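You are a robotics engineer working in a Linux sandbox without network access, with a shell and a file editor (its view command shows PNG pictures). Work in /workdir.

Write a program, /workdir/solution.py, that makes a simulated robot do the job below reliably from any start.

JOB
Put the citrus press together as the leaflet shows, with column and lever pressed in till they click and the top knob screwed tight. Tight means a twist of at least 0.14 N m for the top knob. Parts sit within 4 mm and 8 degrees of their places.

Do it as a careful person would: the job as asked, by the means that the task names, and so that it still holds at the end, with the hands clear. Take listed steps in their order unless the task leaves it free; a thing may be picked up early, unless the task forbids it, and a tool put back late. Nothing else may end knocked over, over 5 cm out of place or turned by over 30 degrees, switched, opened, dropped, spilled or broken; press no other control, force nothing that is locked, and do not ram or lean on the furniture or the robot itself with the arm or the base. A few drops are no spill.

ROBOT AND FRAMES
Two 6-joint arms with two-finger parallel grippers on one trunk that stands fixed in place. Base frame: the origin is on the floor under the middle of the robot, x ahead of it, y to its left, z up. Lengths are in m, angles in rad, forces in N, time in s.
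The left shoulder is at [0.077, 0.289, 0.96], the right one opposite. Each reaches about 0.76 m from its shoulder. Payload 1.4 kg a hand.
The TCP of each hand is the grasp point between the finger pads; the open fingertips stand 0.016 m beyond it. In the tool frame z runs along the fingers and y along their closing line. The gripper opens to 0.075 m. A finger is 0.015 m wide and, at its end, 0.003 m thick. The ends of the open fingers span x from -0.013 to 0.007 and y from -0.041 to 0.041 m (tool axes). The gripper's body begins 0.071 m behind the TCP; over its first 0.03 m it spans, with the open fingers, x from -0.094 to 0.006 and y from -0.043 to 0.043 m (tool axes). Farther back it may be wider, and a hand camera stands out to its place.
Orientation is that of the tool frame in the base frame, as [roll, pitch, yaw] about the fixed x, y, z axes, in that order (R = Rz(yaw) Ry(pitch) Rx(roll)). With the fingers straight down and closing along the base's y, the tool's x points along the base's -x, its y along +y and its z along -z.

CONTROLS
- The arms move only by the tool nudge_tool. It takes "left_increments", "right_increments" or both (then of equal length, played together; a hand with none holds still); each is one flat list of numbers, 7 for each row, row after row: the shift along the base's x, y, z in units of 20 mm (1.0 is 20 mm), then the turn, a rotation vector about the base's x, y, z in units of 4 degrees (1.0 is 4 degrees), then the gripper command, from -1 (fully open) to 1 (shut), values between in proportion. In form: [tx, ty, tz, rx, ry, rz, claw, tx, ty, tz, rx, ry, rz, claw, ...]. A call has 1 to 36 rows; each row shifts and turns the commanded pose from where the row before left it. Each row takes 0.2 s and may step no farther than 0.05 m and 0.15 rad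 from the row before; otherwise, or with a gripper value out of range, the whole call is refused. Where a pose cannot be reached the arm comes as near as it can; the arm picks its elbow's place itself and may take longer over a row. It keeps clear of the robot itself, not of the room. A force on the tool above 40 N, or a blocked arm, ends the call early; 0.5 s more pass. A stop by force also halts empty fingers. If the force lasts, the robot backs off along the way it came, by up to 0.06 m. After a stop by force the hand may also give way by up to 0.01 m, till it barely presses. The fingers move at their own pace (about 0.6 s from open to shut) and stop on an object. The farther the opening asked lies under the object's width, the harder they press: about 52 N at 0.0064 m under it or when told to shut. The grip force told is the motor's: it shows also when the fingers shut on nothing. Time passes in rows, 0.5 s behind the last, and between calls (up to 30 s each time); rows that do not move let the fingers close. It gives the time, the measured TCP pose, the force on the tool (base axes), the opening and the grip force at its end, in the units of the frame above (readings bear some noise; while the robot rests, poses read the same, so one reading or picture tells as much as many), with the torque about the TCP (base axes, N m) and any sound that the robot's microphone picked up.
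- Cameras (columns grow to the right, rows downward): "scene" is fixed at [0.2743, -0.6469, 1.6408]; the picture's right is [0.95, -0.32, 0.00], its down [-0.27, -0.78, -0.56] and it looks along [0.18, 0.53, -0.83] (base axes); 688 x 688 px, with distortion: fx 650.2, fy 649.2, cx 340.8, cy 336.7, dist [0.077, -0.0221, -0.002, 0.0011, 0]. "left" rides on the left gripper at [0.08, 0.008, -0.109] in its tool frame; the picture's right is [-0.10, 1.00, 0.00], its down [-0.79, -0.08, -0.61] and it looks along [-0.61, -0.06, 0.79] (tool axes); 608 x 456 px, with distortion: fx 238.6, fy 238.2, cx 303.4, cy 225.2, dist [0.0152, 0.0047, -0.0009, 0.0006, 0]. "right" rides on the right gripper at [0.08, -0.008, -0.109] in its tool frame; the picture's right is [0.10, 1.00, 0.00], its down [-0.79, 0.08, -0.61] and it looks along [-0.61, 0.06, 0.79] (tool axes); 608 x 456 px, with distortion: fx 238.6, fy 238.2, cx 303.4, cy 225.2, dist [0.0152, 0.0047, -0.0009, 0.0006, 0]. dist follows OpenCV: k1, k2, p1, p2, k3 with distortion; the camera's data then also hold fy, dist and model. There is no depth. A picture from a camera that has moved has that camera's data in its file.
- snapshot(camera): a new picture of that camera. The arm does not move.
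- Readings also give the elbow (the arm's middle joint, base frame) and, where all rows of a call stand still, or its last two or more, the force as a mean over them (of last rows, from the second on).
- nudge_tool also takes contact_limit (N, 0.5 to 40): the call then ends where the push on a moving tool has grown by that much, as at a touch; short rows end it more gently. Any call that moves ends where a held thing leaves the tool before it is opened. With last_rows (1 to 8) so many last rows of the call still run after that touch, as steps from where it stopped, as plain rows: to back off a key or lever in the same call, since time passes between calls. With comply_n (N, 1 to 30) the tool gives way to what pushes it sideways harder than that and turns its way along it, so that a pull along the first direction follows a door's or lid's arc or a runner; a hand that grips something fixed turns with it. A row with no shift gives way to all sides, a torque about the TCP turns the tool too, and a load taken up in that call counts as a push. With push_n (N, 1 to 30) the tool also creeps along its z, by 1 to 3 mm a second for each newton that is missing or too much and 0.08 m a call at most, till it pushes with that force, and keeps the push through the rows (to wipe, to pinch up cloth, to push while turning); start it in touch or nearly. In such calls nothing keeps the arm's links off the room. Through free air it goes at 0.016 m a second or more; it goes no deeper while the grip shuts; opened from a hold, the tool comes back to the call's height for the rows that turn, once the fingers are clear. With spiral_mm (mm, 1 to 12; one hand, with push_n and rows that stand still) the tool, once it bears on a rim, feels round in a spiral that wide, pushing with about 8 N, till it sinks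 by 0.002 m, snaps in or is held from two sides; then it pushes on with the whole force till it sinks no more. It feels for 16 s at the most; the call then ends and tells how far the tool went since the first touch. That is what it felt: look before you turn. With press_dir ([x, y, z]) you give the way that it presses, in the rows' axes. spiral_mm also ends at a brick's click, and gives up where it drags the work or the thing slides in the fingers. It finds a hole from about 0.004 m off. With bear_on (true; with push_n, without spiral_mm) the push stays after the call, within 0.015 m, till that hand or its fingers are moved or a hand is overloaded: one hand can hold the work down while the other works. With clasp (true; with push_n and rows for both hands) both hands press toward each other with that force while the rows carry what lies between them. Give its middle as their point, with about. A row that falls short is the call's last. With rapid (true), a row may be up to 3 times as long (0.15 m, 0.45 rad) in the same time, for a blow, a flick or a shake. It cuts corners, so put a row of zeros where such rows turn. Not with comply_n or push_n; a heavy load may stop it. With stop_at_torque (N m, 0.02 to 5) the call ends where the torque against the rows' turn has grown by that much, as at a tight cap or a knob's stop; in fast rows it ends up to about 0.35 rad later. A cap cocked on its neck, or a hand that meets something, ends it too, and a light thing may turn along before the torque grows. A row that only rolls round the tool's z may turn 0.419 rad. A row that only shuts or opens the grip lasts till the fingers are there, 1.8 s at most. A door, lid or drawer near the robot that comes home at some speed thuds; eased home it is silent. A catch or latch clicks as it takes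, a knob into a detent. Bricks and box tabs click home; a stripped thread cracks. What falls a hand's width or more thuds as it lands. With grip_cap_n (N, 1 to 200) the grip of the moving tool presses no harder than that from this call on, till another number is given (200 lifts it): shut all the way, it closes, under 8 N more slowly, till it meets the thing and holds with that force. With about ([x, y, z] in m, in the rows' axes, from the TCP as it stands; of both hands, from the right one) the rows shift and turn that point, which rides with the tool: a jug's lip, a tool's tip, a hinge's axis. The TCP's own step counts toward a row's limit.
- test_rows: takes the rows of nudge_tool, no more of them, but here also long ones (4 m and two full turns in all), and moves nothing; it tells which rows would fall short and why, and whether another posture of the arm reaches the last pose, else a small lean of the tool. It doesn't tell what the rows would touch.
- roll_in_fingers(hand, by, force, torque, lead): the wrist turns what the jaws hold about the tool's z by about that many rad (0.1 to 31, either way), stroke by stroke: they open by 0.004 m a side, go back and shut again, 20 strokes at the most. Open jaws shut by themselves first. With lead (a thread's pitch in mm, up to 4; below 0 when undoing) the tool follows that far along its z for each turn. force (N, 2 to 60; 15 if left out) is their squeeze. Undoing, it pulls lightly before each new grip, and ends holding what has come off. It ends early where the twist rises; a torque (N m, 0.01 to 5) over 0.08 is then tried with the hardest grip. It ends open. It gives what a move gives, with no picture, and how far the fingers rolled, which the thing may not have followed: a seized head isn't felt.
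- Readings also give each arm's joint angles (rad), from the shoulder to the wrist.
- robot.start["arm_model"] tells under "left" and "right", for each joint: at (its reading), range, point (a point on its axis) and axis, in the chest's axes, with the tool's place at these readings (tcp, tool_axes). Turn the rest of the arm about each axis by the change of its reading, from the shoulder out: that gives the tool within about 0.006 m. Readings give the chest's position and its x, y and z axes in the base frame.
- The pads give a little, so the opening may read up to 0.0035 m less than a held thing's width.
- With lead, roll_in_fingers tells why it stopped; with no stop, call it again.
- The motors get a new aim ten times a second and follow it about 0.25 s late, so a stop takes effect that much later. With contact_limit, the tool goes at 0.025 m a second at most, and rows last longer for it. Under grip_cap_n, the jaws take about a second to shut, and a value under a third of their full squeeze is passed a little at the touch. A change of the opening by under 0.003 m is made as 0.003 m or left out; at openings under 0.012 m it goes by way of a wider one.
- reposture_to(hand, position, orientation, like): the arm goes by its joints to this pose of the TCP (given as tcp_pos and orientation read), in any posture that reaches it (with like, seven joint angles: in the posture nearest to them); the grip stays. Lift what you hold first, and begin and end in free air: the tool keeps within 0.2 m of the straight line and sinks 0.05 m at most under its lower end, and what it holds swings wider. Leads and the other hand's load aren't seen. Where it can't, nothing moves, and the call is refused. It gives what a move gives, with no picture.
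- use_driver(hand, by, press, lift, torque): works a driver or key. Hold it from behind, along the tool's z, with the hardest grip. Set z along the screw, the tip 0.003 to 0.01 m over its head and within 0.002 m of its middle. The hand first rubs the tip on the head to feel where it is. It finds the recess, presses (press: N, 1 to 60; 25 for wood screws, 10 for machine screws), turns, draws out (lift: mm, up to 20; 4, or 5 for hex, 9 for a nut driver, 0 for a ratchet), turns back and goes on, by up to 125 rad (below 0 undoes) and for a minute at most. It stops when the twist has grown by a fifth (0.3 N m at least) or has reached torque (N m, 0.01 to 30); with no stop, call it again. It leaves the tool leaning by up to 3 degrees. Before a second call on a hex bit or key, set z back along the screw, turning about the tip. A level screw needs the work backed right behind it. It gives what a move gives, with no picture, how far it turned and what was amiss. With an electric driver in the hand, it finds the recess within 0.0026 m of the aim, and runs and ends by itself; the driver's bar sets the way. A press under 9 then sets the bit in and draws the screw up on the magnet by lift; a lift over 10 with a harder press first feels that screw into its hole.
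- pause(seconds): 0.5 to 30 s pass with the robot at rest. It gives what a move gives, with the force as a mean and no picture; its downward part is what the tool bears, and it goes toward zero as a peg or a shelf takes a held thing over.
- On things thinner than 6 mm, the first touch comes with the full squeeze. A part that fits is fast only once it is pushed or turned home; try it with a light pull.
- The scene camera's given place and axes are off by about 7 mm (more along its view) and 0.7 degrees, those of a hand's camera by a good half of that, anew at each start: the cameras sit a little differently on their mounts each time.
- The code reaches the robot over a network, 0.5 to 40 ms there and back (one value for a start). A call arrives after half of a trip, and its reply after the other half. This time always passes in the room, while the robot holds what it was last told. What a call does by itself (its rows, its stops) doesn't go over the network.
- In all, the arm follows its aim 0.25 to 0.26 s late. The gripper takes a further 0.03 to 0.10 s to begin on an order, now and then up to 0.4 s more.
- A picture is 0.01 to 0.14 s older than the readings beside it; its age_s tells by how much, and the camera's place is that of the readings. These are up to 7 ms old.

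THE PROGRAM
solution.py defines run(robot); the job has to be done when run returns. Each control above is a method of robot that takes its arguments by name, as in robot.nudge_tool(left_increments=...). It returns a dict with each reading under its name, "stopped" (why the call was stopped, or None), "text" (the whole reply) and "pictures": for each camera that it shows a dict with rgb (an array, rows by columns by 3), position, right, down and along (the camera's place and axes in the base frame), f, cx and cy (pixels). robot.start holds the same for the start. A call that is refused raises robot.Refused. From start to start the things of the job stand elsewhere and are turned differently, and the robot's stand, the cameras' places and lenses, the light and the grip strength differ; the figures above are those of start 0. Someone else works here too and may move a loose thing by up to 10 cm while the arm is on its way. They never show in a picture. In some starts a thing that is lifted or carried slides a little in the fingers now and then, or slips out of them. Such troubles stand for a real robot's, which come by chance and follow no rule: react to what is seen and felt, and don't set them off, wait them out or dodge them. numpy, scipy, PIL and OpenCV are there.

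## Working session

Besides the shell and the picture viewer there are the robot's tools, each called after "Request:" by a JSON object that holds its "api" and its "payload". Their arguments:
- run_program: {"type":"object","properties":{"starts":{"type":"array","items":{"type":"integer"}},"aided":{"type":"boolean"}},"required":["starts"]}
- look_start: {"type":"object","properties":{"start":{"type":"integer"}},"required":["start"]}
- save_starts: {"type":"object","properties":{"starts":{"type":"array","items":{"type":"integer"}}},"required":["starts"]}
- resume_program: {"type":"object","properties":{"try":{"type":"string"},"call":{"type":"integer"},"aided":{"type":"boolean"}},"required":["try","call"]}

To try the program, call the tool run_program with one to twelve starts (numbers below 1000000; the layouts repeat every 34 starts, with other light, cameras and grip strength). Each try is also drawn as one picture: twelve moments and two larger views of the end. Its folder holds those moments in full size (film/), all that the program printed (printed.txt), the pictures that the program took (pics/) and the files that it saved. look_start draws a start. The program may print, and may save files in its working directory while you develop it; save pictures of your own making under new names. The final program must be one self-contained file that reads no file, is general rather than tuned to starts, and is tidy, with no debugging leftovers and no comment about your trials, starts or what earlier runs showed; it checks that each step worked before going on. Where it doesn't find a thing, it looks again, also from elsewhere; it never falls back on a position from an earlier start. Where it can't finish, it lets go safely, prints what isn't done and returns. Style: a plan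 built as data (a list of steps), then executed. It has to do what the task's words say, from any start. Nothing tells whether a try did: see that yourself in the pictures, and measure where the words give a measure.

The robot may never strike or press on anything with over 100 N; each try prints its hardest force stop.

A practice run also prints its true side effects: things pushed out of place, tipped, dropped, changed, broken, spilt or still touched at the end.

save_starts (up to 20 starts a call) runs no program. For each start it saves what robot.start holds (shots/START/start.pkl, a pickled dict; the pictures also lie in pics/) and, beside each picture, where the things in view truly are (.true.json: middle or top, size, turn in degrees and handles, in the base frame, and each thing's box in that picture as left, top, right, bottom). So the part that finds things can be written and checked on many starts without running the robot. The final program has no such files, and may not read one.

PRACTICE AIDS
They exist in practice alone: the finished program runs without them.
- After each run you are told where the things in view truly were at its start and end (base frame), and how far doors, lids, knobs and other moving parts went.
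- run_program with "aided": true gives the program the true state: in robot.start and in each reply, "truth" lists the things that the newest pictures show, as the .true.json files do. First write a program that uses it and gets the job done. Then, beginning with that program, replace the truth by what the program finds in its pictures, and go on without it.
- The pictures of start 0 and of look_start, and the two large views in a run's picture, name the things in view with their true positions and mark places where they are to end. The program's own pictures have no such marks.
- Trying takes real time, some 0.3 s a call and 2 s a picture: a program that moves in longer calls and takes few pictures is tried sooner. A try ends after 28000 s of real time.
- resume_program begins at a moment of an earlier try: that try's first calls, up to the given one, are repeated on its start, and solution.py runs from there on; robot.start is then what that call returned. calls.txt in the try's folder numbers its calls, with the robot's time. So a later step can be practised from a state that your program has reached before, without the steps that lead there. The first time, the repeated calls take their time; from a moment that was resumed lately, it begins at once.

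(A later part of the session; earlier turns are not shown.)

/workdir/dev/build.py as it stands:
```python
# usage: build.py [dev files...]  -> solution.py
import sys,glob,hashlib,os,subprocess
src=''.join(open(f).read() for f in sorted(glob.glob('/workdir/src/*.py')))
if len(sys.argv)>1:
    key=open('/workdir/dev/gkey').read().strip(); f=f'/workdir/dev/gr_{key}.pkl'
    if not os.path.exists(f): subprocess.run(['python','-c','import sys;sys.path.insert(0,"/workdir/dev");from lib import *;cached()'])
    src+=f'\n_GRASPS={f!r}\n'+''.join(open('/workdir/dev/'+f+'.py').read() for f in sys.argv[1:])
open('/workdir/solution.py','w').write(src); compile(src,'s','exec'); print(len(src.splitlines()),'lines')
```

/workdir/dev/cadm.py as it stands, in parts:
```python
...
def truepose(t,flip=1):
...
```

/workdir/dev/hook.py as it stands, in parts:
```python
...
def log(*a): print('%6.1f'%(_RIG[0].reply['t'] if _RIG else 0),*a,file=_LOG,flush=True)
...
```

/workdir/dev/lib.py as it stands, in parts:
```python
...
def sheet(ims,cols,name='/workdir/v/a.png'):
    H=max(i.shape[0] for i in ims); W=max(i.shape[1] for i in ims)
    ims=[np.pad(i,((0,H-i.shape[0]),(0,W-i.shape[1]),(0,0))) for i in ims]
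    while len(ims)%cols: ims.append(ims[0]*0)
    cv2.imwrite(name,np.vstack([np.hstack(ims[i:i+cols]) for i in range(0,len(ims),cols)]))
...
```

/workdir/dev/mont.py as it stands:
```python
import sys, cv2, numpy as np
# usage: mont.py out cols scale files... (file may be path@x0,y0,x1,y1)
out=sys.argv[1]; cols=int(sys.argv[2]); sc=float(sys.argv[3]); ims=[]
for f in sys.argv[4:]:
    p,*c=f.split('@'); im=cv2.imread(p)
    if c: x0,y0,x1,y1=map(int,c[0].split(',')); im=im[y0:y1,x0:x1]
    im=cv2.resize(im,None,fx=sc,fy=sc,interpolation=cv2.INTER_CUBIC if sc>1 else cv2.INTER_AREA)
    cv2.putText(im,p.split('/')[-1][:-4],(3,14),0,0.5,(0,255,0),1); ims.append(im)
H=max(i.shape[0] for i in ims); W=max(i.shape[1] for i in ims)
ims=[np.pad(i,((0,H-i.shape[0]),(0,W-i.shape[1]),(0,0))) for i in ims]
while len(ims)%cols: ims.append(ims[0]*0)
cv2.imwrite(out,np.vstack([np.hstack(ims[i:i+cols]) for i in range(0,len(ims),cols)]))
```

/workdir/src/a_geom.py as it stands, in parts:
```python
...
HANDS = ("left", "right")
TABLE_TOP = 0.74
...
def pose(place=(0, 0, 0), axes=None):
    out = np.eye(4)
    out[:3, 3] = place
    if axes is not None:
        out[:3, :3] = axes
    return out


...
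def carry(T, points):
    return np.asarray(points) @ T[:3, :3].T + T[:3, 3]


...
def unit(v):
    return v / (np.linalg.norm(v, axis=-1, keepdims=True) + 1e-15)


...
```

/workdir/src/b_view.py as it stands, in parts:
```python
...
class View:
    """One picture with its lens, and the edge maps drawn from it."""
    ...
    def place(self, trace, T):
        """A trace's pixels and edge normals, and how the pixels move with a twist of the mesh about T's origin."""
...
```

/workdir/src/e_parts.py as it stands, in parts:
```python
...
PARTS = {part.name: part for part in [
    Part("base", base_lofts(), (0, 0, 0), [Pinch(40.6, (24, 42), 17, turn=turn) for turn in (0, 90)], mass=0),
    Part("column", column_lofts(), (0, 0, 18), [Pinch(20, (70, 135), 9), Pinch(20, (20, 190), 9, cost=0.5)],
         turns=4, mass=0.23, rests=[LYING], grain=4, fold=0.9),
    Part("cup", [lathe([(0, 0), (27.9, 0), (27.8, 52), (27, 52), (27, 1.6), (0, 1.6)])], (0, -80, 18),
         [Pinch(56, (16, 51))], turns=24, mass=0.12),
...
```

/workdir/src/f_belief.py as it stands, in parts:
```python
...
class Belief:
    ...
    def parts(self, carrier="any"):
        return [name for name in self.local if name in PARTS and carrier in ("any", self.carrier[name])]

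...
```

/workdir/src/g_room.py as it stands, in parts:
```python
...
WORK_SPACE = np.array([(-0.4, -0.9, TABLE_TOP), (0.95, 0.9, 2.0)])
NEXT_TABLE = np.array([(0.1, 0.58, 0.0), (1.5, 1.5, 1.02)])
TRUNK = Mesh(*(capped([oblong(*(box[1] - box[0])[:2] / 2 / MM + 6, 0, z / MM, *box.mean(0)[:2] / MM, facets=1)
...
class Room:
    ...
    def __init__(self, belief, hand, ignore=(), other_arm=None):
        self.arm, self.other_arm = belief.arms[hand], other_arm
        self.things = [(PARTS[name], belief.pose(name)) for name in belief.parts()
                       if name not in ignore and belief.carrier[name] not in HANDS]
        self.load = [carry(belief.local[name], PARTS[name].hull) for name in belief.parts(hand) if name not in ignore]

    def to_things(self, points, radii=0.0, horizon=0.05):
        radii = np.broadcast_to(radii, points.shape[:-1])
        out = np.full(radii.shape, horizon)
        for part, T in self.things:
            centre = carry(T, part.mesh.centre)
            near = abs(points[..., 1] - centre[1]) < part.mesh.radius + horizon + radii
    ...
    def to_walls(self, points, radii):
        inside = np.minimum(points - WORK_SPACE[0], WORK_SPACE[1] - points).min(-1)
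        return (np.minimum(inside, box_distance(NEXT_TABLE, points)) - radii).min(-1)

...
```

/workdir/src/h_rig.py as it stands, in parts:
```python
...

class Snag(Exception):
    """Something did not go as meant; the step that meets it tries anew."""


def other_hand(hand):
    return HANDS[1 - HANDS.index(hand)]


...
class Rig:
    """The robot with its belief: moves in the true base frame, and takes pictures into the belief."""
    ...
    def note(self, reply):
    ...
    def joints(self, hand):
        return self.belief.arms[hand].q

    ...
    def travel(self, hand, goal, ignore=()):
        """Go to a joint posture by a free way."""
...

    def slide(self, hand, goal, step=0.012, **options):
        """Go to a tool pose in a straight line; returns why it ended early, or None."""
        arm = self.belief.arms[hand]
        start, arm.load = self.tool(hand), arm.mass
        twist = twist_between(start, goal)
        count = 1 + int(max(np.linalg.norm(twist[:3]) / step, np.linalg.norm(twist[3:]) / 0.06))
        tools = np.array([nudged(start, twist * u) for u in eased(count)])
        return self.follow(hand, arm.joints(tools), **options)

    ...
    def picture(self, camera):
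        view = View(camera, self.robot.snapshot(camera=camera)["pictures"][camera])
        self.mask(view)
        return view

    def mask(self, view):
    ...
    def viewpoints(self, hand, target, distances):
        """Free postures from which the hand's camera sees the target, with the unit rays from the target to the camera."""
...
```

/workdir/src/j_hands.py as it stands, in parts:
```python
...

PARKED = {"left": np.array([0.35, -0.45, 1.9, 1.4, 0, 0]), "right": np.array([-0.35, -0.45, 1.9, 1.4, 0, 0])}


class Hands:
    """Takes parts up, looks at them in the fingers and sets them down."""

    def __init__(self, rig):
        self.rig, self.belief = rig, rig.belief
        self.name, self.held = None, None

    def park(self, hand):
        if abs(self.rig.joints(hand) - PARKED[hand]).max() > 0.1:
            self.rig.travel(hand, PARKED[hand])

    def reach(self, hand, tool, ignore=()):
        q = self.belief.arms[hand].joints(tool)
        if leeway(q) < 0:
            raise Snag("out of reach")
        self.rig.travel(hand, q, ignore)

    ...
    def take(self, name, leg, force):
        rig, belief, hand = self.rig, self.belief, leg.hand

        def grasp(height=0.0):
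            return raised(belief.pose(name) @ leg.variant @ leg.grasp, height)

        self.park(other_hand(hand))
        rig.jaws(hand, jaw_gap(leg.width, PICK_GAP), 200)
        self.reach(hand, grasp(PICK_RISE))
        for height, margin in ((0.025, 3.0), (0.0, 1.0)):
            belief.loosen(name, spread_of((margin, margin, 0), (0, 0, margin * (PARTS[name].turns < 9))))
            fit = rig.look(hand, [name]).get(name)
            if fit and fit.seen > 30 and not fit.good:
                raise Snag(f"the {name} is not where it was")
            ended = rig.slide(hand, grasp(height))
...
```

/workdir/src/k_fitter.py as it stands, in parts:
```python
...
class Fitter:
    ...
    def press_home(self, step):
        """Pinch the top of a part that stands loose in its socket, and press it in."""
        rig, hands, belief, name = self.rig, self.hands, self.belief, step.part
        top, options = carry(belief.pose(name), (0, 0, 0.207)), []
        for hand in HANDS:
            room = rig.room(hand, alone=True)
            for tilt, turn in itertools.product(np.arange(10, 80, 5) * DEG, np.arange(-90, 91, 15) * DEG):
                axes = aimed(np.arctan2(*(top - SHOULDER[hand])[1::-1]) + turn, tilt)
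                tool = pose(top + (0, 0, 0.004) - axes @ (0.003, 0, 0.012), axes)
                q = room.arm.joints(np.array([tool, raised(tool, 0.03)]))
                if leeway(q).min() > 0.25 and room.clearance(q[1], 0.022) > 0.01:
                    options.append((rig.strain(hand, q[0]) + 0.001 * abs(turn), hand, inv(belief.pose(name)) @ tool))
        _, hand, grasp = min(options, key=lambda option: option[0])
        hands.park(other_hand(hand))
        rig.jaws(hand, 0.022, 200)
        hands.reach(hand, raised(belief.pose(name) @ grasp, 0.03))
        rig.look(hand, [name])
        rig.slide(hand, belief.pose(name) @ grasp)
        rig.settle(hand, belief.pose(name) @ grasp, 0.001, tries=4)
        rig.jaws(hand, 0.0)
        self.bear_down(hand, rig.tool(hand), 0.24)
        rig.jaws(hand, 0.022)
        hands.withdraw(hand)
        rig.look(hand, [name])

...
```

View /workdir/v/a.png

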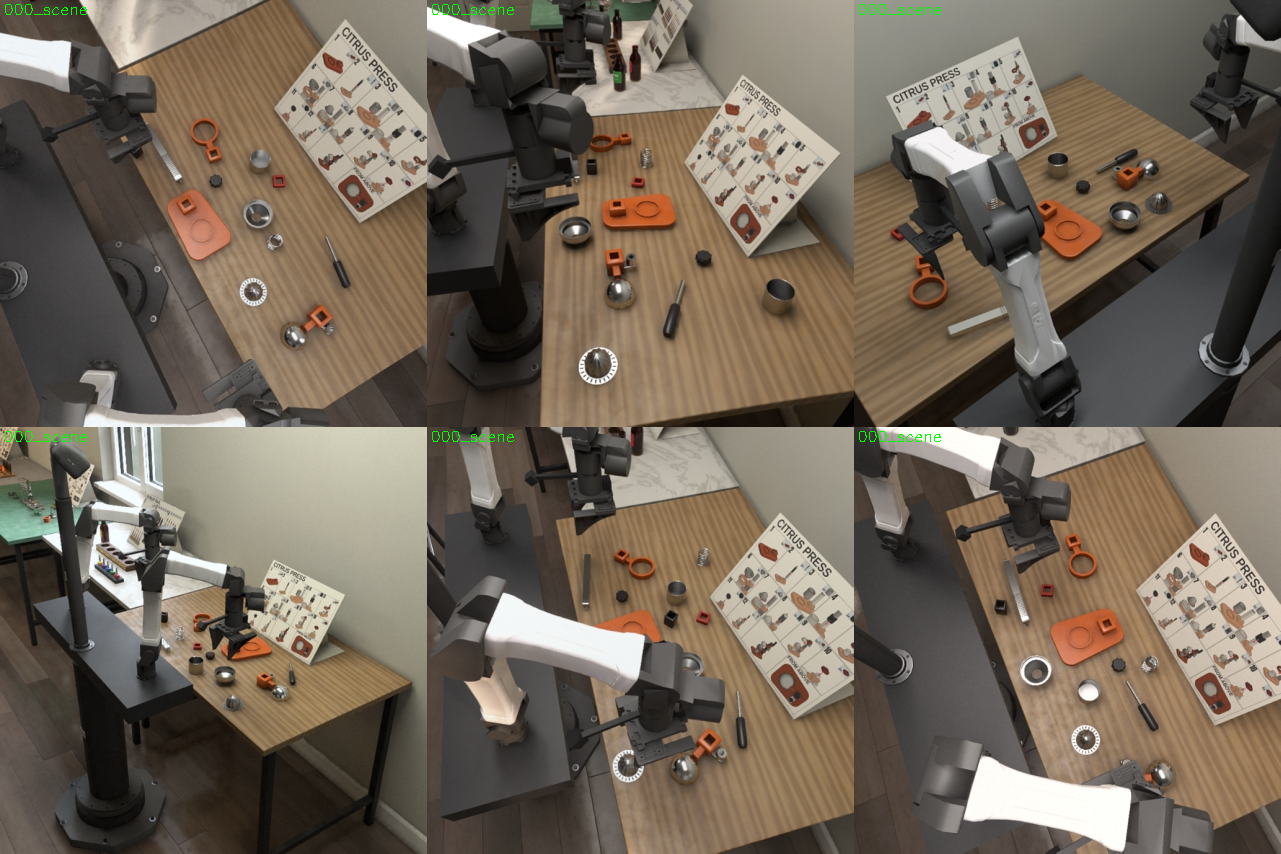

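```bash
cd /workdir; python - <<'E'
s=open('src/g_room.py').read()
s=s.replace('''        self.load = [carry(belief.local[name], PARTS[name].hull) for name in belief.parts(hand) if name not in ignore]
''','''        self.load = [carry(belief.local[name], PARTS[name].hull) for name in belief.parts(hand) if name not in ignore]
        self.space = WORK_SPACE.copy()
        if len(belief.parts()) < len(PARTS):
            self.space[0, 2] += TALLEST_PART
        if "leaflet" not in belief.local:
            self.space[1, 0] = NEAR_HALF
''')
s=s.replace("np.minimum(points - WORK_SPACE[0], WORK_SPACE[1] - points)","np.minimum(points - self.space[0], self.space[1] - points)")
s=s.replace("NEXT_TABLE = ","TALLEST_PART, NEAR_HALF = 0.06, 0.55\nNEXT_TABLE = ")
open('src/g_room.py','w').write(s)
s=open('src/j_hands.py').read()
a=s.index("PARKED = "); b=s.index("class Hands")
parked=s[a:b]; s=s[:a].rstrip('\n')+'\n\n'+s[b:]
a=s.index("    def park(self, hand):"); b=s.index("    def reach(")
s=s[:a]+s[b:]
s=s.replace("self.park(","rig.park(")
open('src/j_hands.py','w').write(s)
s=open('src/k_fitter.py').read(); s=s.replace("hands.park(","rig.park("); open('src/k_fitter.py','w').write(s)
s=open('src/h_rig.py').read()
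s=s.replace("class Snag(Exception):",parked+"class Snag(Exception):")
s=s.replace("    def slide(self, hand, goal",'''    def park(self, hand):
        if abs(self.joints(hand) - PARKED[hand]).max() > 0.1:
            self.travel(hand, PARKED[hand])

    def slide(self, hand, goal''')
s=s.replace('''        view = View(camera, self.robot.snapshot(camera=camera)["pictures"][camera])
''','''        view = View(camera, self.robot.snapshot(camera=camera)["pictures"][camera])
        view.posture = self.joints(camera) if camera in HANDS else None
''')
open('src/h_rig.py','w').write(s)
E
cat > src/i_finder.py <<'E'


# ---------------------------------------------------------------- finding things

SURVEY = {"left": [(0.34, 0.27), (0.58, 0.22), (0.58, -0.05), (0.34, 0.0)],
          "right": [(0.34, -0.22), (0.58, -0.25), (0.58, -0.52), (0.34, -0.5)]}


class Finder:
    def __init__(self, rig):
        self.rig, self.belief, self.eyes = rig, rig.belief, []

    def look_over(self, hand, spot, distances):
        """A picture of a spot on the table from well above it, and from elsewhere than before; None if there is no such place."""
        rig, target = self.rig, np.r_[spot[:2], TABLE_TOP + 0.02]
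        rig.park(other_hand(hand))
        q, rays, aside = rig.viewpoints(hand, target, distances)
        new = np.min([np.linalg.norm(target + rays - eye, axis=1) for eye in self.eyes] + [np.full(len(q), 0.12)], 0)
        score = 2 * np.minimum(unit(rays)[:, 2], 0.9) + 8 * new - 0.5 * aside - 0.15 * np.linalg.norm(q - rig.joints(hand), axis=1)
        for k in np.argsort(-score)[:3]:
            try:
                rig.travel(hand, q[k])
            except Snag:
                continue
            self.eyes.append(target + rays[k])
            return rig.picture(hand)
        return None
E
cat > dev/e10.py <<'E'
def run(robot):
    rig=Rig(robot); F=Finder(rig); rec=[]
    def keep(v):
        if v is None: log('NO VIEW'); return
        pic=dict(rgb=v.rgb.astype(np.uint8),f=v.focal[0],fy=v.focal[1],cx=v.middle[0],cy=v.middle[1],dist=v.lens,position=v.told[:3,3],right=v.told[:3,0],down=v.told[:3,1],along=v.told[:3,2])
        rec.append((v.camera,pic,{k:x for k,x in rig.reply.items() if k not in('pictures','truth')}))
    for h in HANDS: rig.park(h)
    keep(rig.picture('scene'))
    for h in HANDS:
        for spot in SURVEY[h]: keep(F.look_over(h,spot,(0.34,0.4)))
    pickle.dump((dict(robot.start),rec,dict(_TRUTH)),open('survey.pkl','wb'))
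E
python dev/build.py hook e10
```

```text
1948 lines
```

Request:
{"api": "run_program", "payload": {"starts": [102,103], "aided": true}}

```text
start 102: the program ran to its end; ended at 27 s after 20 calls; force stops 0; side effects: none; picture: runs/032_start102/film.png
truly, at the start (base frame, m): press base middle [0.563, -0.081, 0.762], turned 101.0 degrees; juice cup middle [0.572, -0.224, 0.766], turned 5.0 degrees; square spacer middle [0.714, 0.016, 0.76], turned -6.0 degrees; ring arm middle [0.558, 0.236, 0.753], turned 124.0 degrees; juice funnel middle [0.434, -0.239, 0.761], turned -49.0 degrees; strainer cone middle [0.32, -0.44, 0.76], turned -45.0 degrees; return spring middle [0.326, -0.031, 0.764], turned -121.0 degrees; press head middle [0.506, -0.416, 0.762], turned 20.0 degrees; rubber buffer middle [0.481, 0.04, 0.748], turned 88.0 degrees; square column middle [0.392, 0.081, 0.75], turned 96.0 degrees; top knob middle [0.714, -0.085, 0.752], turned 171.0 degrees; press lever middle [0.648, -0.373, 0.751], turned -144.0 degrees
truly, at the end (base frame, m): press base middle [0.563, -0.081, 0.762], turned 101.0 degrees; juice cup middle [0.572, -0.224, 0.766], turned 5.0 degrees; square spacer middle [0.714, 0.016, 0.76], turned -6.0 degrees; ring arm middle [0.558, 0.236, 0.753], turned 124.0 degrees; juice funnel middle [0.434, -0.239, 0.761], turned -49.0 degrees; strainer cone middle [0.32, -0.44, 0.76], turned -45.0 degrees; return spring middle [0.326, -0.031, 0.764], turned -121.0 degrees; press head middle [0.506, -0.416, 0.762], turned 20.0 degrees; rubber buffer middle [0.481, 0.04, 0.748], turned 88.0 degrees; square column middle [0.392, 0.081, 0.75], turned 96.0 degrees; top knob middle [0.714, -0.085, 0.752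], turned 171.0 degrees; press lever middle [0.648, -0.373, 0.751], turned -144.0 degrees

start 103: the program ran to its end; ended at 33 s after 20 calls; force stops 0; side effects: none; picture: runs/032_start103/film.png
truly, at the start (base frame, m): press base middle [0.412, -0.069, 0.762], turned 2.0 degrees; juice cup middle [0.652, -0.002, 0.766], turned 102.0 degrees; square spacer middle [0.361, 0.208, 0.76], turned 15.0 degrees; ring arm middle [0.561, 0.137, 0.753], turned 171.0 degrees; juice funnel middle [0.567, -0.134, 0.761], turned -9.0 degrees; strainer cone middle [0.453, -0.304, 0.76], turned -3.0 degrees; return spring middle [0.568, -0.22, 0.764], turned -113.0 degrees; press head middle [0.52, -0.45, 0.762], turned -82.0 degrees; rubber buffer middle [0.677, -0.075, 0.748], turned -27.0 degrees; square column middle [0.426, 0.162, 0.75], turned 92.0 degrees; top knob middle [0.518, 0.012, 0.752], turned -178.0 degrees; press lever middle [0.687, -0.344, 0.751], turned 168.0 degrees
truly, at the end (base frame, m): press base middle [0.412, -0.069, 0.762], turned 2.0 degrees; juice cup middle [0.652, -0.002, 0.766], turned 102.0 degrees; square spacer middle [0.361, 0.208, 0.76], turned 15.0 degrees; ring arm middle [0.561, 0.137, 0.753], turned 171.0 degrees; juice funnel middle [0.567, -0.134, 0.761], turned -9.0 degrees; strainer cone middle [0.453, -0.304, 0.76], turned -3.0 degrees; return spring middle [0.568, -0.22, 0.764], turned -113.0 degrees; press head middle [0.52, -0.45, 0.762], turned -82.0 degrees; rubber buffer middle [0.677, -0.075, 0.748], turned -27.0 degrees; square column middle [0.426, 0.162, 0.75], turned 92.0 degrees; top knob middle [0.518, 0.012, 0.752], turned -178.0 degrees; press lever middle [0.687, -0.344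, 0.751], turned 168.0 degrees
```

```bash
cd /workdir; cat > dev/sv.py <<'E'
from lib import *
def survey(f):
    start,rec,truth=pickle.load(open(f,'rb'))
    class R: pass
    R.start=start; rig=Rig(R); views=[]
    for cam,pic,reply in rec:
        rig.note(reply); v=View(cam,pic); v.posture=rig.joints(cam) if cam in HANDS else None; rig.mask(v); views.append(v)
    return rig,views,{n:cadm.truepose(t) for n,t in truth.items()}
def surveys(): return sorted(glob.glob('/workdir/runs/*/survey.pkl'))
if __name__=='__main__':
    rig,views,T=survey(surveys()[int(sys.argv[1])])
    sheet([cv2.resize(v.rgb[...,::-1].astype(np.uint8)[:456],None,fx=0.7,fy=0.7,interpolation=cv2.INTER_AREA) for v in views],3)
    for v in views: print(v.camera,v.pose[:3,3])
E
cd dev; python sv.py 1
```

```text
scene [0.32 0.36 1.64]
left [0.17 0.3  1.12]
left [0.3  0.27 1.04]
left [0.35 0.12 1.04]
left [0.23 0.09 1.07]
right [ 0.2  -0.31  1.12]
right [ 0.44 -0.34  1.12]
right [ 0.31 -0.6   1.04]
right [ 0.2  -0.54  1.07]
```

View /workdir/v/a.png

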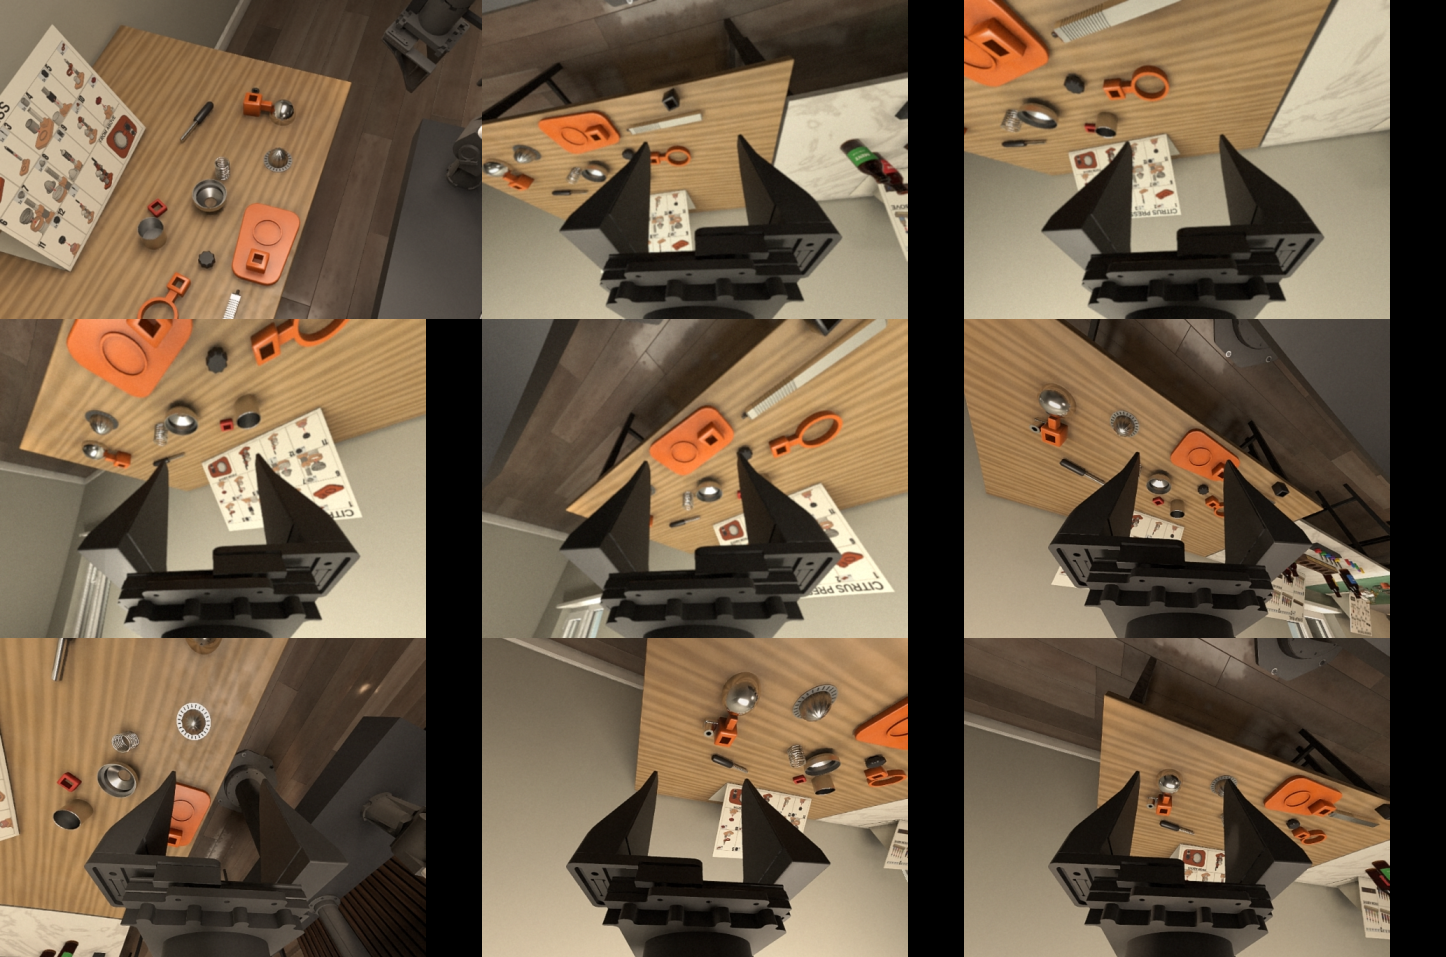

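Request:
{"api": "run_program", "payload": {"starts": [106,108,111,113,115,117,120,123,127,131], "aided": true}}

```text
start 106: the program ran to its end; ended at 27 s after 20 calls; force stops 0; side effects: none; picture: runs/033_start106/film.png
truly, at the start (base frame, m): press base middle [0.486, -0.198, 0.762], turned 88.0 degrees; juice cup middle [0.724, -0.53, 0.766], turned 153.0 degrees; square spacer middle [0.38, 0.022, 0.76], turned -98.0 degrees; ring arm middle [0.452, 0.174, 0.753], turned -85.0 degrees; juice funnel middle [0.319, -0.264, 0.761], turned 75.0 degrees; strainer cone middle [0.344, -0.607, 0.76], turned 92.0 degrees; return spring middle [0.549, 0.035, 0.764], turned 82.0 degrees; press head middle [0.41, -0.423, 0.762], turned 1.0 degrees; rubber buffer middle [0.508, -0.065, 0.748], turned -21.0 degrees; square column middle [0.33, 0.072, 0.75], turned 90.0 degrees; top knob middle [0.61, -0.389, 0.752], turned -49.0 degrees; press lever middle [0.514, -0.509, 0.751], turned 153.0 degrees
truly, at the end (base frame, m): press base middle [0.486, -0.198, 0.762], turned 88.0 degrees; juice cup middle [0.724, -0.53, 0.766], turned 153.0 degrees; square spacer middle [0.38, 0.022, 0.76], turned -98.0 degrees; ring arm middle [0.452, 0.174, 0.753], turned -85.0 degrees; juice funnel middle [0.319, -0.264, 0.761], turned 75.0 degrees; strainer cone middle [0.344, -0.607, 0.76], turned 92.0 degrees; return spring middle [0.549, 0.035, 0.764], turned 82.0 degrees; press head middle [0.41, -0.423, 0.762], turned 1.0 degrees; rubber buffer middle [0.508, -0.065, 0.748], turned -21.0 degrees; square column middle [0.33, 0.072, 0.75], turned 90.0 degrees; top knob middle [0.61, -0.389, 0.752], turned -49.0 degrees; press lever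 middle [0.514, -0.509, 0.751], turned 153.0 degrees

start 108: the program ran to its end; ended at 27 s after 20 calls; force stops 0; side effects: none; picture: runs/033_start108/film.png
truly, at the start (base frame, m): press base middle [0.464, -0.112, 0.762], turned 76.0 degrees; juice cup middle [0.523, -0.291, 0.766], turned 115.0 degrees; square spacer middle [0.318, 0.159, 0.76], turned -88.0 degrees; ring arm middle [0.542, 0.056, 0.753], turned 89.0 degrees; juice funnel middle [0.292, -0.165, 0.761], turned 95.0 degrees; strainer cone middle [0.263, -0.472, 0.76], turned 114.0 degrees; return spring middle [0.474, 0.213, 0.764], turned -11.0 degrees; press head middle [0.382, -0.341, 0.762], turned -3.0 degrees; rubber buffer middle [0.245, -0.078, 0.748], turned -18.0 degrees; square column middle [0.392, 0.139, 0.75], turned 85.0 degrees; top knob middle [0.65, -0.412, 0.752], turned 63.0 degrees; press lever middle [0.481, -0.447, 0.751], turned 172.0 degrees
truly, at the end (base frame, m): press base middle [0.464, -0.112, 0.762], turned 76.0 degrees; juice cup middle [0.523, -0.291, 0.766], turned 115.0 degrees; square spacer middle [0.318, 0.159, 0.76], turned -88.0 degrees; ring arm middle [0.542, 0.056, 0.753], turned 89.0 degrees; juice funnel middle [0.292, -0.165, 0.761], turned 95.0 degrees; strainer cone middle [0.263, -0.472, 0.76], turned 114.0 degrees; return spring middle [0.474, 0.213, 0.764], turned -11.0 degrees; press head middle [0.382, -0.341, 0.762], turned -3.0 degrees; rubber buffer middle [0.245, -0.078, 0.748], turned -18.0 degrees; square column middle [0.392, 0.139, 0.75], turned 85.0 degrees; top knob middle [0.65, -0.412, 0.752], turned 63.0 degrees; press lever middle [0.481, -0.447, 0.751], turned 172.0 degrees

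start 111: the program ran to its end; ended at 27 s after 20 calls; force stops 0; side effects: none; picture: runs/033_start111/film.png
truly, at the start (base frame, m): press base middle [0.463, -0.044, 0.762], turned -85.0 degrees; juice cup middle [0.636, -0.177, 0.766], turned 80.0 degrees; square spacer middle [0.541, 0.117, 0.76], turned 25.0 degrees; ring arm middle [0.528, 0.293, 0.753], turned -113.0 degrees; juice funnel middle [0.379, -0.179, 0.761], turned -98.0 degrees; strainer cone middle [0.371, -0.295, 0.76], turned -177.0 degrees; return spring middle [0.645, 0.035, 0.764], turned -156.0 degrees; press head middle [0.486, -0.334, 0.762], turned 0.0 degrees; rubber buffer middle [0.707, 0.267, 0.748], turned 99.0 degrees; square column middle [0.351, 0.224, 0.75], turned 75.0 degrees; top knob middle [0.539, -0.183, 0.752], turned -143.0 degrees; press lever middle [0.561, -0.328, 0.751], turned 177.0 degrees
truly, at the end (base frame, m): press base middle [0.463, -0.044, 0.762], turned -85.0 degrees; juice cup middle [0.636, -0.177, 0.766], turned 80.0 degrees; square spacer middle [0.541, 0.117, 0.76], turned 25.0 degrees; ring arm middle [0.528, 0.293, 0.753], turned -113.0 degrees; juice funnel middle [0.379, -0.179, 0.761], turned -98.0 degrees; strainer cone middle [0.371, -0.295, 0.76], turned -177.0 degrees; return spring middle [0.645, 0.035, 0.764], turned -156.0 degrees; press head middle [0.486, -0.334, 0.762], turned 0.0 degrees; rubber buffer middle [0.707, 0.267, 0.748], turned 99.0 degrees; square column middle [0.351, 0.224, 0.75], turned 75.0 degrees; top knob middle [0.539, -0.183, 0.752], turned -143.0 degrees; press lever middle [0.561, -0.328, 0.751], turned 177.0 degrees

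start 113: the program ran to its end; ended at 27 s after 20 calls; force stops 0; side effects: none; picture: runs/033_start113/film.png
truly, at the start (base frame, m): press base middle [0.433, -0.174, 0.762], turned -86.0 degrees; juice cup middle [0.42, -0.359, 0.766], turned -20.0 degrees; square spacer middle [0.607, -0.104, 0.76], turned -25.0 degrees; ring arm middle [0.385, 0.033, 0.753], turned -100.0 degrees; juice funnel middle [0.26, -0.311, 0.761], turned -10.0 degrees; strainer cone middle [0.264, -0.471, 0.76], turned -170.0 degrees; return spring middle [0.508, 0.144, 0.764], turned -18.0 degrees; press head middle [0.349, -0.645, 0.762], turned -12.0 degrees; rubber buffer middle [0.502, 0.047, 0.748], turned 171.0 degrees; square column middle [0.254, 0.025, 0.75], turned 86.0 degrees; top knob middle [0.583, -0.278, 0.752], turned -59.0 degrees; press lever middle [0.508, -0.558, 0.751], turned 162.0 degrees
truly, at the end (base frame, m): press base middle [0.433, -0.174, 0.762], turned -86.0 degrees; juice cup middle [0.42, -0.359, 0.766], turned -20.0 degrees; square spacer middle [0.607, -0.104, 0.76], turned -25.0 degrees; ring arm middle [0.385, 0.033, 0.753], turned -100.0 degrees; juice funnel middle [0.26, -0.311, 0.761], turned -10.0 degrees; strainer cone middle [0.264, -0.471, 0.76], turned -170.0 degrees; return spring middle [0.508, 0.144, 0.764], turned -18.0 degrees; press head middle [0.349, -0.645, 0.762], turned -12.0 degrees; rubber buffer middle [0.502, 0.047, 0.748], turned 171.0 degrees; square column middle [0.254, 0.025, 0.75], turned 86.0 degrees; top knob middle [0.583, -0.278, 0.752], turned -59.0 degrees; press lever middle [0.508, -0.558, 0.751], turned 162.0 degrees; mint bottle middle [0.49, 0.555, 0.81], turned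 -55.0 degrees

start 115: the program ran to its end; ended at 28 s after 20 calls; force stops 0; side effects: none; picture: runs/033_start115/film.png
truly, at the start (base frame, m): press base middle [0.553, -0.211, 0.762], turned 79.0 degrees; juice cup middle [0.308, -0.224, 0.766], turned 167.0 degrees; square spacer middle [0.409, 0.196, 0.76], turned 45.0 degrees; ring arm middle [0.528, 0.081, 0.753], turned 135.0 degrees; juice funnel middle [0.362, -0.336, 0.761], turned -85.0 degrees; strainer cone middle [0.3, -0.474, 0.76], turned -107.0 degrees; return spring middle [0.388, 0.026, 0.764], turned 76.0 degrees; press head middle [0.475, -0.489, 0.762], turned 7.0 degrees; rubber buffer middle [0.406, -0.08, 0.748], turned -34.0 degrees; square column middle [0.303, 0.056, 0.75], turned 84.0 degrees; top knob middle [0.405, -0.175, 0.752], turned 128.0 degrees; press lever middle [0.594, -0.442, 0.751], turned 143.0 degrees
truly, at the end (base frame, m): press base middle [0.553, -0.211, 0.762], turned 79.0 degrees; juice cup middle [0.308, -0.224, 0.766], turned 167.0 degrees; square spacer middle [0.409, 0.196, 0.76], turned 45.0 degrees; ring arm middle [0.528, 0.081, 0.753], turned 135.0 degrees; juice funnel middle [0.362, -0.336, 0.761], turned -85.0 degrees; strainer cone middle [0.3, -0.474, 0.76], turned -107.0 degrees; return spring middle [0.388, 0.026, 0.764], turned 76.0 degrees; press head middle [0.475, -0.489, 0.762], turned 7.0 degrees; rubber buffer middle [0.406, -0.08, 0.748], turned -34.0 degrees; square column middle [0.303, 0.056, 0.75], turned 84.0 degrees; top knob middle [0.405, -0.175, 0.752], turned 128.0 degrees; press lever middle [0.594, -0.442, 0.751], turned 143.0 degrees

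start 117: the program ran to its end; ended at 28 s after 20 calls; force stops 0; side effects: none; picture: runs/033_start117/film.png
truly, at the start (base frame, m): press base middle [0.53, -0.07, 0.762], turned -90.0 degrees; juice cup middle [0.308, 0.001, 0.766], turned -142.0 degrees; square spacer middle [0.377, -0.139, 0.76], turned -77.0 degrees; ring arm middle [0.463, 0.104, 0.753], turned -98.0 degrees; juice funnel middle [0.528, -0.243, 0.761], turned -84.0 degrees; strainer cone middle [0.37, -0.252, 0.76], turned 81.0 degrees; return spring middle [0.359, -0.08, 0.764], turned 81.0 degrees; press head middle [0.523, -0.425, 0.762], turned 4.0 degrees; rubber buffer middle [0.52, 0.227, 0.748], turned 17.0 degrees; square column middle [0.34, 0.192, 0.75], turned 89.0 degrees; top knob middle [0.608, -0.236, 0.752], turned 173.0 degrees; press lever middle [0.753, -0.355, 0.751], turned 159.0 degrees
truly, at the end (base frame, m): press base middle [0.53, -0.07, 0.762], turned -90.0 degrees; juice cup middle [0.308, 0.001, 0.766], turned -142.0 degrees; square spacer middle [0.377, -0.139, 0.76], turned -77.0 degrees; ring arm middle [0.463, 0.104, 0.753], turned -98.0 degrees; juice funnel middle [0.528, -0.243, 0.761], turned -84.0 degrees; strainer cone middle [0.37, -0.252, 0.76], turned 81.0 degrees; return spring middle [0.359, -0.08, 0.764], turned 81.0 degrees; press head middle [0.523, -0.425, 0.762], turned 4.0 degrees; rubber buffer middle [0.52, 0.227, 0.748], turned 17.0 degrees; square column middle [0.34, 0.192, 0.75], turned 89.0 degrees; top knob middle [0.608, -0.236, 0.752], turned 173.0 degrees; press lever middle [0.753, -0.355, 0.751], turned 159.0 degrees

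start 120: the program ran to its end; ended at 26 s after 20 calls; force stops 0; side effects: none; picture: runs/033_start120/film.png
truly, at the start (base frame, m): press base middle [0.359, -0.058, 0.762], turned 94.0 degrees; juice cup middle [0.542, 0.035, 0.766], turned -165.0 degrees; square spacer middle [0.501, -0.046, 0.76], turned -51.0 degrees; ring arm middle [0.455, 0.196, 0.753], turned 40.0 degrees; juice funnel middle [0.494, -0.211, 0.761], turned 57.0 degrees; strainer cone middle [0.284, -0.408, 0.76], turned 21.0 degrees; return spring middle [0.671, 0.157, 0.764], turned 106.0 degrees; press head middle [0.44, -0.438, 0.762], turned -61.0 degrees; rubber buffer middle [0.596, -0.059, 0.748], turned -129.0 degrees; square column middle [0.294, 0.165, 0.75], turned 78.0 degrees; top knob middle [0.385, 0.076, 0.752], turned -144.0 degrees; press lever middle [0.577, -0.37, 0.751], turned 162.0 degrees
truly, at the end (base frame, m): press base middle [0.359, -0.058, 0.762], turned 94.0 degrees; juice cup middle [0.542, 0.035, 0.766], turned -165.0 degrees; square spacer middle [0.501, -0.046, 0.76], turned -51.0 degrees; ring arm middle [0.455, 0.196, 0.753], turned 40.0 degrees; juice funnel middle [0.494, -0.211, 0.761], turned 57.0 degrees; strainer cone middle [0.284, -0.408, 0.76], turned 21.0 degrees; return spring middle [0.671, 0.157, 0.764], turned 106.0 degrees; press head middle [0.44, -0.438, 0.762], turned -61.0 degrees; rubber buffer middle [0.596, -0.059, 0.748], turned -129.0 degrees; square column middle [0.294, 0.165, 0.75], turned 78.0 degrees; top knob middle [0.385, 0.076, 0.752], turned -144.0 degrees; press lever middle [0.577, -0.37, 0.751], turned 162.0 degrees

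start 123: the program ran to its end; ended at 28 s after 20 calls; force stops 0; side effects: none; picture: runs/033_start123/film.png
truly, at the start (base frame, m): press base middle [0.528, -0.254, 0.762], turned -76.0 degrees; juice cup middle [0.733, -0.537, 0.766], turned -31.0 degrees; square spacer middle [0.706, -0.242, 0.76], turned 149.0 degrees; ring arm middle [0.521, 0.086, 0.753], turned -138.0 degrees; juice funnel middle [0.363, -0.438, 0.761], turned 69.0 degrees; strainer cone middle [0.364, -0.575, 0.76], turned 77.0 degrees; return spring middle [0.43, -0.094, 0.764], turned 57.0 degrees; press head middle [0.504, -0.499, 0.762], turned 81.0 degrees; rubber buffer middle [0.668, 0.089, 0.748], turned -57.0 degrees; square column middle [0.392, 0.073, 0.75], turned 94.0 degrees; top knob middle [0.701, -0.352, 0.752], turned -169.0 degrees; press lever middle [0.627, -0.533, 0.751], turned -167.0 degrees
truly, at the end (base frame, m): press base middle [0.528, -0.254, 0.762], turned -76.0 degrees; juice cup middle [0.733, -0.537, 0.766], turned -31.0 degrees; square spacer middle [0.706, -0.242, 0.76], turned 149.0 degrees; ring arm middle [0.521, 0.086, 0.753], turned -138.0 degrees; juice funnel middle [0.363, -0.438, 0.761], turned 69.0 degrees; strainer cone middle [0.364, -0.575, 0.76], turned 77.0 degrees; return spring middle [0.43, -0.094, 0.764], turned 57.0 degrees; press head middle [0.504, -0.499, 0.762], turned 81.0 degrees; rubber buffer middle [0.668, 0.089, 0.748], turned -57.0 degrees; square column middle [0.392, 0.073, 0.75], turned 94.0 degrees; top knob middle [0.701, -0.352, 0.752], turned -169.0 degrees; press lever middle [0.627, -0.533, 0.751], turned -167.0 degrees

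start 127: the program ran to its end; ended at 27 s after 20 calls; force stops 0; side effects: none; picture: runs/033_start127/film.png
truly, at the start (base frame, m): press base middle [0.405, -0.028, 0.762], turned -78.0 degrees; juice cup middle [0.235, 0.02, 0.766], turned 165.0 degrees; square spacer middle [0.566, -0.063, 0.76], turned -66.0 degrees; ring arm middle [0.506, 0.358, 0.753], turned 123.0 degrees; juice funnel middle [0.28, -0.265, 0.761], turned -168.0 degrees; strainer cone middle [0.269, -0.381, 0.76], turned 10.0 degrees; return spring middle [0.414, -0.189, 0.764], turned 95.0 degrees; press head middle [0.402, -0.337, 0.762], turned 1.0 degrees; rubber buffer middle [0.494, 0.144, 0.748], turned 64.0 degrees; square column middle [0.277, 0.251, 0.75], turned 111.0 degrees; top knob middle [0.377, 0.134, 0.752], turned 46.0 degrees; press lever middle [0.557, -0.3, 0.751], turned -167.0 degrees
truly, at the end (base frame, m): press base middle [0.405, -0.028, 0.762], turned -78.0 degrees; juice cup middle [0.235, 0.02, 0.766], turned 165.0 degrees; square spacer middle [0.566, -0.063, 0.76], turned -66.0 degrees; ring arm middle [0.506, 0.358, 0.753], turned 123.0 degrees; juice funnel middle [0.28, -0.265, 0.761], turned -168.0 degrees; strainer cone middle [0.269, -0.381, 0.76], turned 10.0 degrees; return spring middle [0.414, -0.189, 0.764], turned 95.0 degrees; press head middle [0.402, -0.337, 0.762], turned 1.0 degrees; rubber buffer middle [0.494, 0.144, 0.748], turned 64.0 degrees; square column middle [0.277, 0.251, 0.75], turned 111.0 degrees; top knob middle [0.377, 0.134, 0.752], turned 46.0 degrees; press lever middle [0.557, -0.3, 0.751], turned -167.0 degrees

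start 131: the program ran to its end; ended at 27 s after 20 calls; force stops 0; side effects: none; picture: runs/033_start131/film.png
truly, at the start (base frame, m): press base middle [0.626, -0.039, 0.762], turned -109.0 degrees; juice cup middle [0.477, -0.303, 0.766], turned -53.0 degrees; square spacer middle [0.392, 0.097, 0.76], turned -41.0 degrees; ring arm middle [0.543, 0.205, 0.753], turned -151.0 degrees; juice funnel middle [0.427, -0.187, 0.761], turned 119.0 degrees; strainer cone middle [0.463, -0.412, 0.76], turned 111.0 degrees; return spring middle [0.439, -0.048, 0.764], turned 38.0 degrees; press head middle [0.544, -0.556, 0.762], turned -52.0 degrees; rubber buffer middle [0.661, 0.149, 0.748], turned 143.0 degrees; square column middle [0.442, 0.171, 0.75], turned 89.0 degrees; top knob middle [0.566, -0.29, 0.752], turned -2.0 degrees; press lever middle [0.692, -0.404, 0.751], turned 154.0 degrees
truly, at the end (base frame, m): press base middle [0.626, -0.039, 0.762], turned -109.0 degrees; juice cup middle [0.477, -0.303, 0.766], turned -53.0 degrees; square spacer middle [0.392, 0.097, 0.76], turned -41.0 degrees; ring arm middle [0.543, 0.205, 0.753], turned -151.0 degrees; juice funnel middle [0.427, -0.187, 0.761], turned 119.0 degrees; strainer cone middle [0.463, -0.412, 0.76], turned 111.0 degrees; return spring middle [0.439, -0.048, 0.764], turned 38.0 degrees; press head middle [0.544, -0.556, 0.762], turned -52.0 degrees; rubber buffer middle [0.661, 0.149, 0.748], turned 143.0 degrees; square column middle [0.442, 0.171, 0.75], turned 89.0 degrees; top knob middle [0.566, -0.29, 0.752], turned -2.0 degrees; press lever middle [0.692, -0.404, 0.751], turned 154.0 degrees
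```

```bash
cd /workdir; grep -h "NO VIEW\|REPLY" runs/033*/log.txt | cut -c1-200; cat dev/cadm.py | tail -16; python - <<'E'
import json,glob
for s in (0,1,4,9,13,18,22,28):
    for t in json.load(open(f'/workdir/shots/{s}/pics/000_scene.true.json'))['things']:
        if 'leaflet' in t['name']: print(s,t)
E
```

```text
P0['base']=dict(hx=60,tap=15,y0=-151,y1=39,rc=30,h=15,bev=3,foot=3,bh=20,bl=21,bore=10.3,brc=3,top=45,bb=3,cy=-80,ro=34,ri=30,rh=19)
P0['ring'].update(bore=10.3,rc=3,bev=3,foot=3,ri=34,rh=20,nh=20,nl=0.5)
P0['head'].update(bore=10.3,rc=3,bev=3,foot=3,nw=8,nh=35.5,r0=35.5,hx=38,ho=10.7,hi=5.3,hh=34,hl=13,fx=49,fy=11)
P0['funnel'].update(led=29,rl=32,zc=20,rs=14,zo=27,rn=32,zn=16,rb=16)
P0['buffer'].update(bore=10.3,rc=3.5,bev=3.5,foot=3.5); P0['spacer'].update(bore=10.3,rc=2,bev=2,foot=2)
P0['knob'].update(r=17.5,zl=7.5,rn=11.5); P0['column'].update(top=202,tz=204,th=8); P0['lever'].update(lp=70,ct=3.5,cb=2)
NAME={'press base':'base','ring arm':'ring','press head':'head','square spacer':'spacer','rubber buffer':'buffer','juice cup':'cup','juice funnel':'funnel','strainer cone':'strainer','top knob':'knob','return spring':'spring','square column':'column','press lever':'lever'}
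CEN={'base':(0,-56,22.5),'ring':(0,-51,13.5),'head':(5,-48.5,22.5),'column':(0,0,108),'lever':(0,0,71)}
def truepose(t,flip=1):
    n=NAME[t['name']]; c=np.array(CEN.get(n,(0,0,t['size'][2]*500)))*MM
    R=rot_z(t['yaw']*DEG)
    if n=='column': R=R@rot_y(-np.pi/2)
    if n=='lever': R=R@rot_x(-np.pi/2)@rot_z(0)
    ctr=np.array(t['centre']); 
    if n not in('column','lever') and abs(t['foot_top_z'][0]-0.74)<0.0006: ctr[2]=0.74+c[2]
    return shift(*ctr)@R@shift(*-c)
```

```bash
cd /workdir; python - <<'E'
import json,glob
for f in sorted(glob.glob('/workdir/shots/*/pics/*.true.json')):
    for t in json.load(open(f))['things']:
        if 'leaflet' in t['name']: print(f[15:],t['name'],t['centre'],t['size'],t['yaw'],t.get('box') or t.get('picture_box') or list(t))
        elif t['name'].split()[-1] not in 'base arm head spacer buffer cup funnel cone knob spring column lever'.split() and t['centre'][1]<0.62: print('   other',f[15:20],t['name'],t['centre'],t['size'])
E
python dev/mont.py v/a.png 2 1.3 shots/4/pics/000_scene.png@380,90,688,450 shots/18/pics/000_scene.png@380,190,688,450 shots/1/pics/000_scene.png@400,10,688,380 shots/9/pics/000_scene.png@20,40,360,300
```

```text
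17/pics/000_left.true.json press leaflet [0.675, -0.23, 0.873] [0.42, 0.193, 0.265] -88.0 [13, 271, 281, 467]
17/pics/000_right.true.json press leaflet [0.675, -0.23, 0.873] [0.42, 0.193, 0.265] -88.0 [125, 248, 412, 458]
17/pics/000_scene.true.json press leaflet [0.675, -0.23, 0.873] [0.42, 0.193, 0.265] -88.0 [444, 12, 699, 385]
19/pics/000_left.true.json press leaflet [0.696, -0.107, 0.873] [0.42, 0.193, 0.265] -91.0 [81, 264, 317, 450]
19/pics/000_right.true.json press leaflet [0.696, -0.107, 0.873] [0.42, 0.193, 0.265] -91.0 [154, 253, 401, 444]
19/pics/000_scene.true.json press leaflet [0.696, -0.107, 0.873] [0.42, 0.193, 0.265] -91.0 [374, 162, 576, 390]
23/pics/000_left.true.json press leaflet [0.731, -0.232, 0.873] [0.42, 0.193, 0.265] -88.0 [28, 298, 277, 466]
23/pics/000_right.true.json press leaflet [0.731, -0.232, 0.873] [0.42, 0.193, 0.265] -88.0 [123, 269, 399, 461]
23/pics/000_scene.true.json press leaflet [0.731, -0.232, 0.873] [0.42, 0.193, 0.265] -88.0 [441, 92, 698, 466]
```

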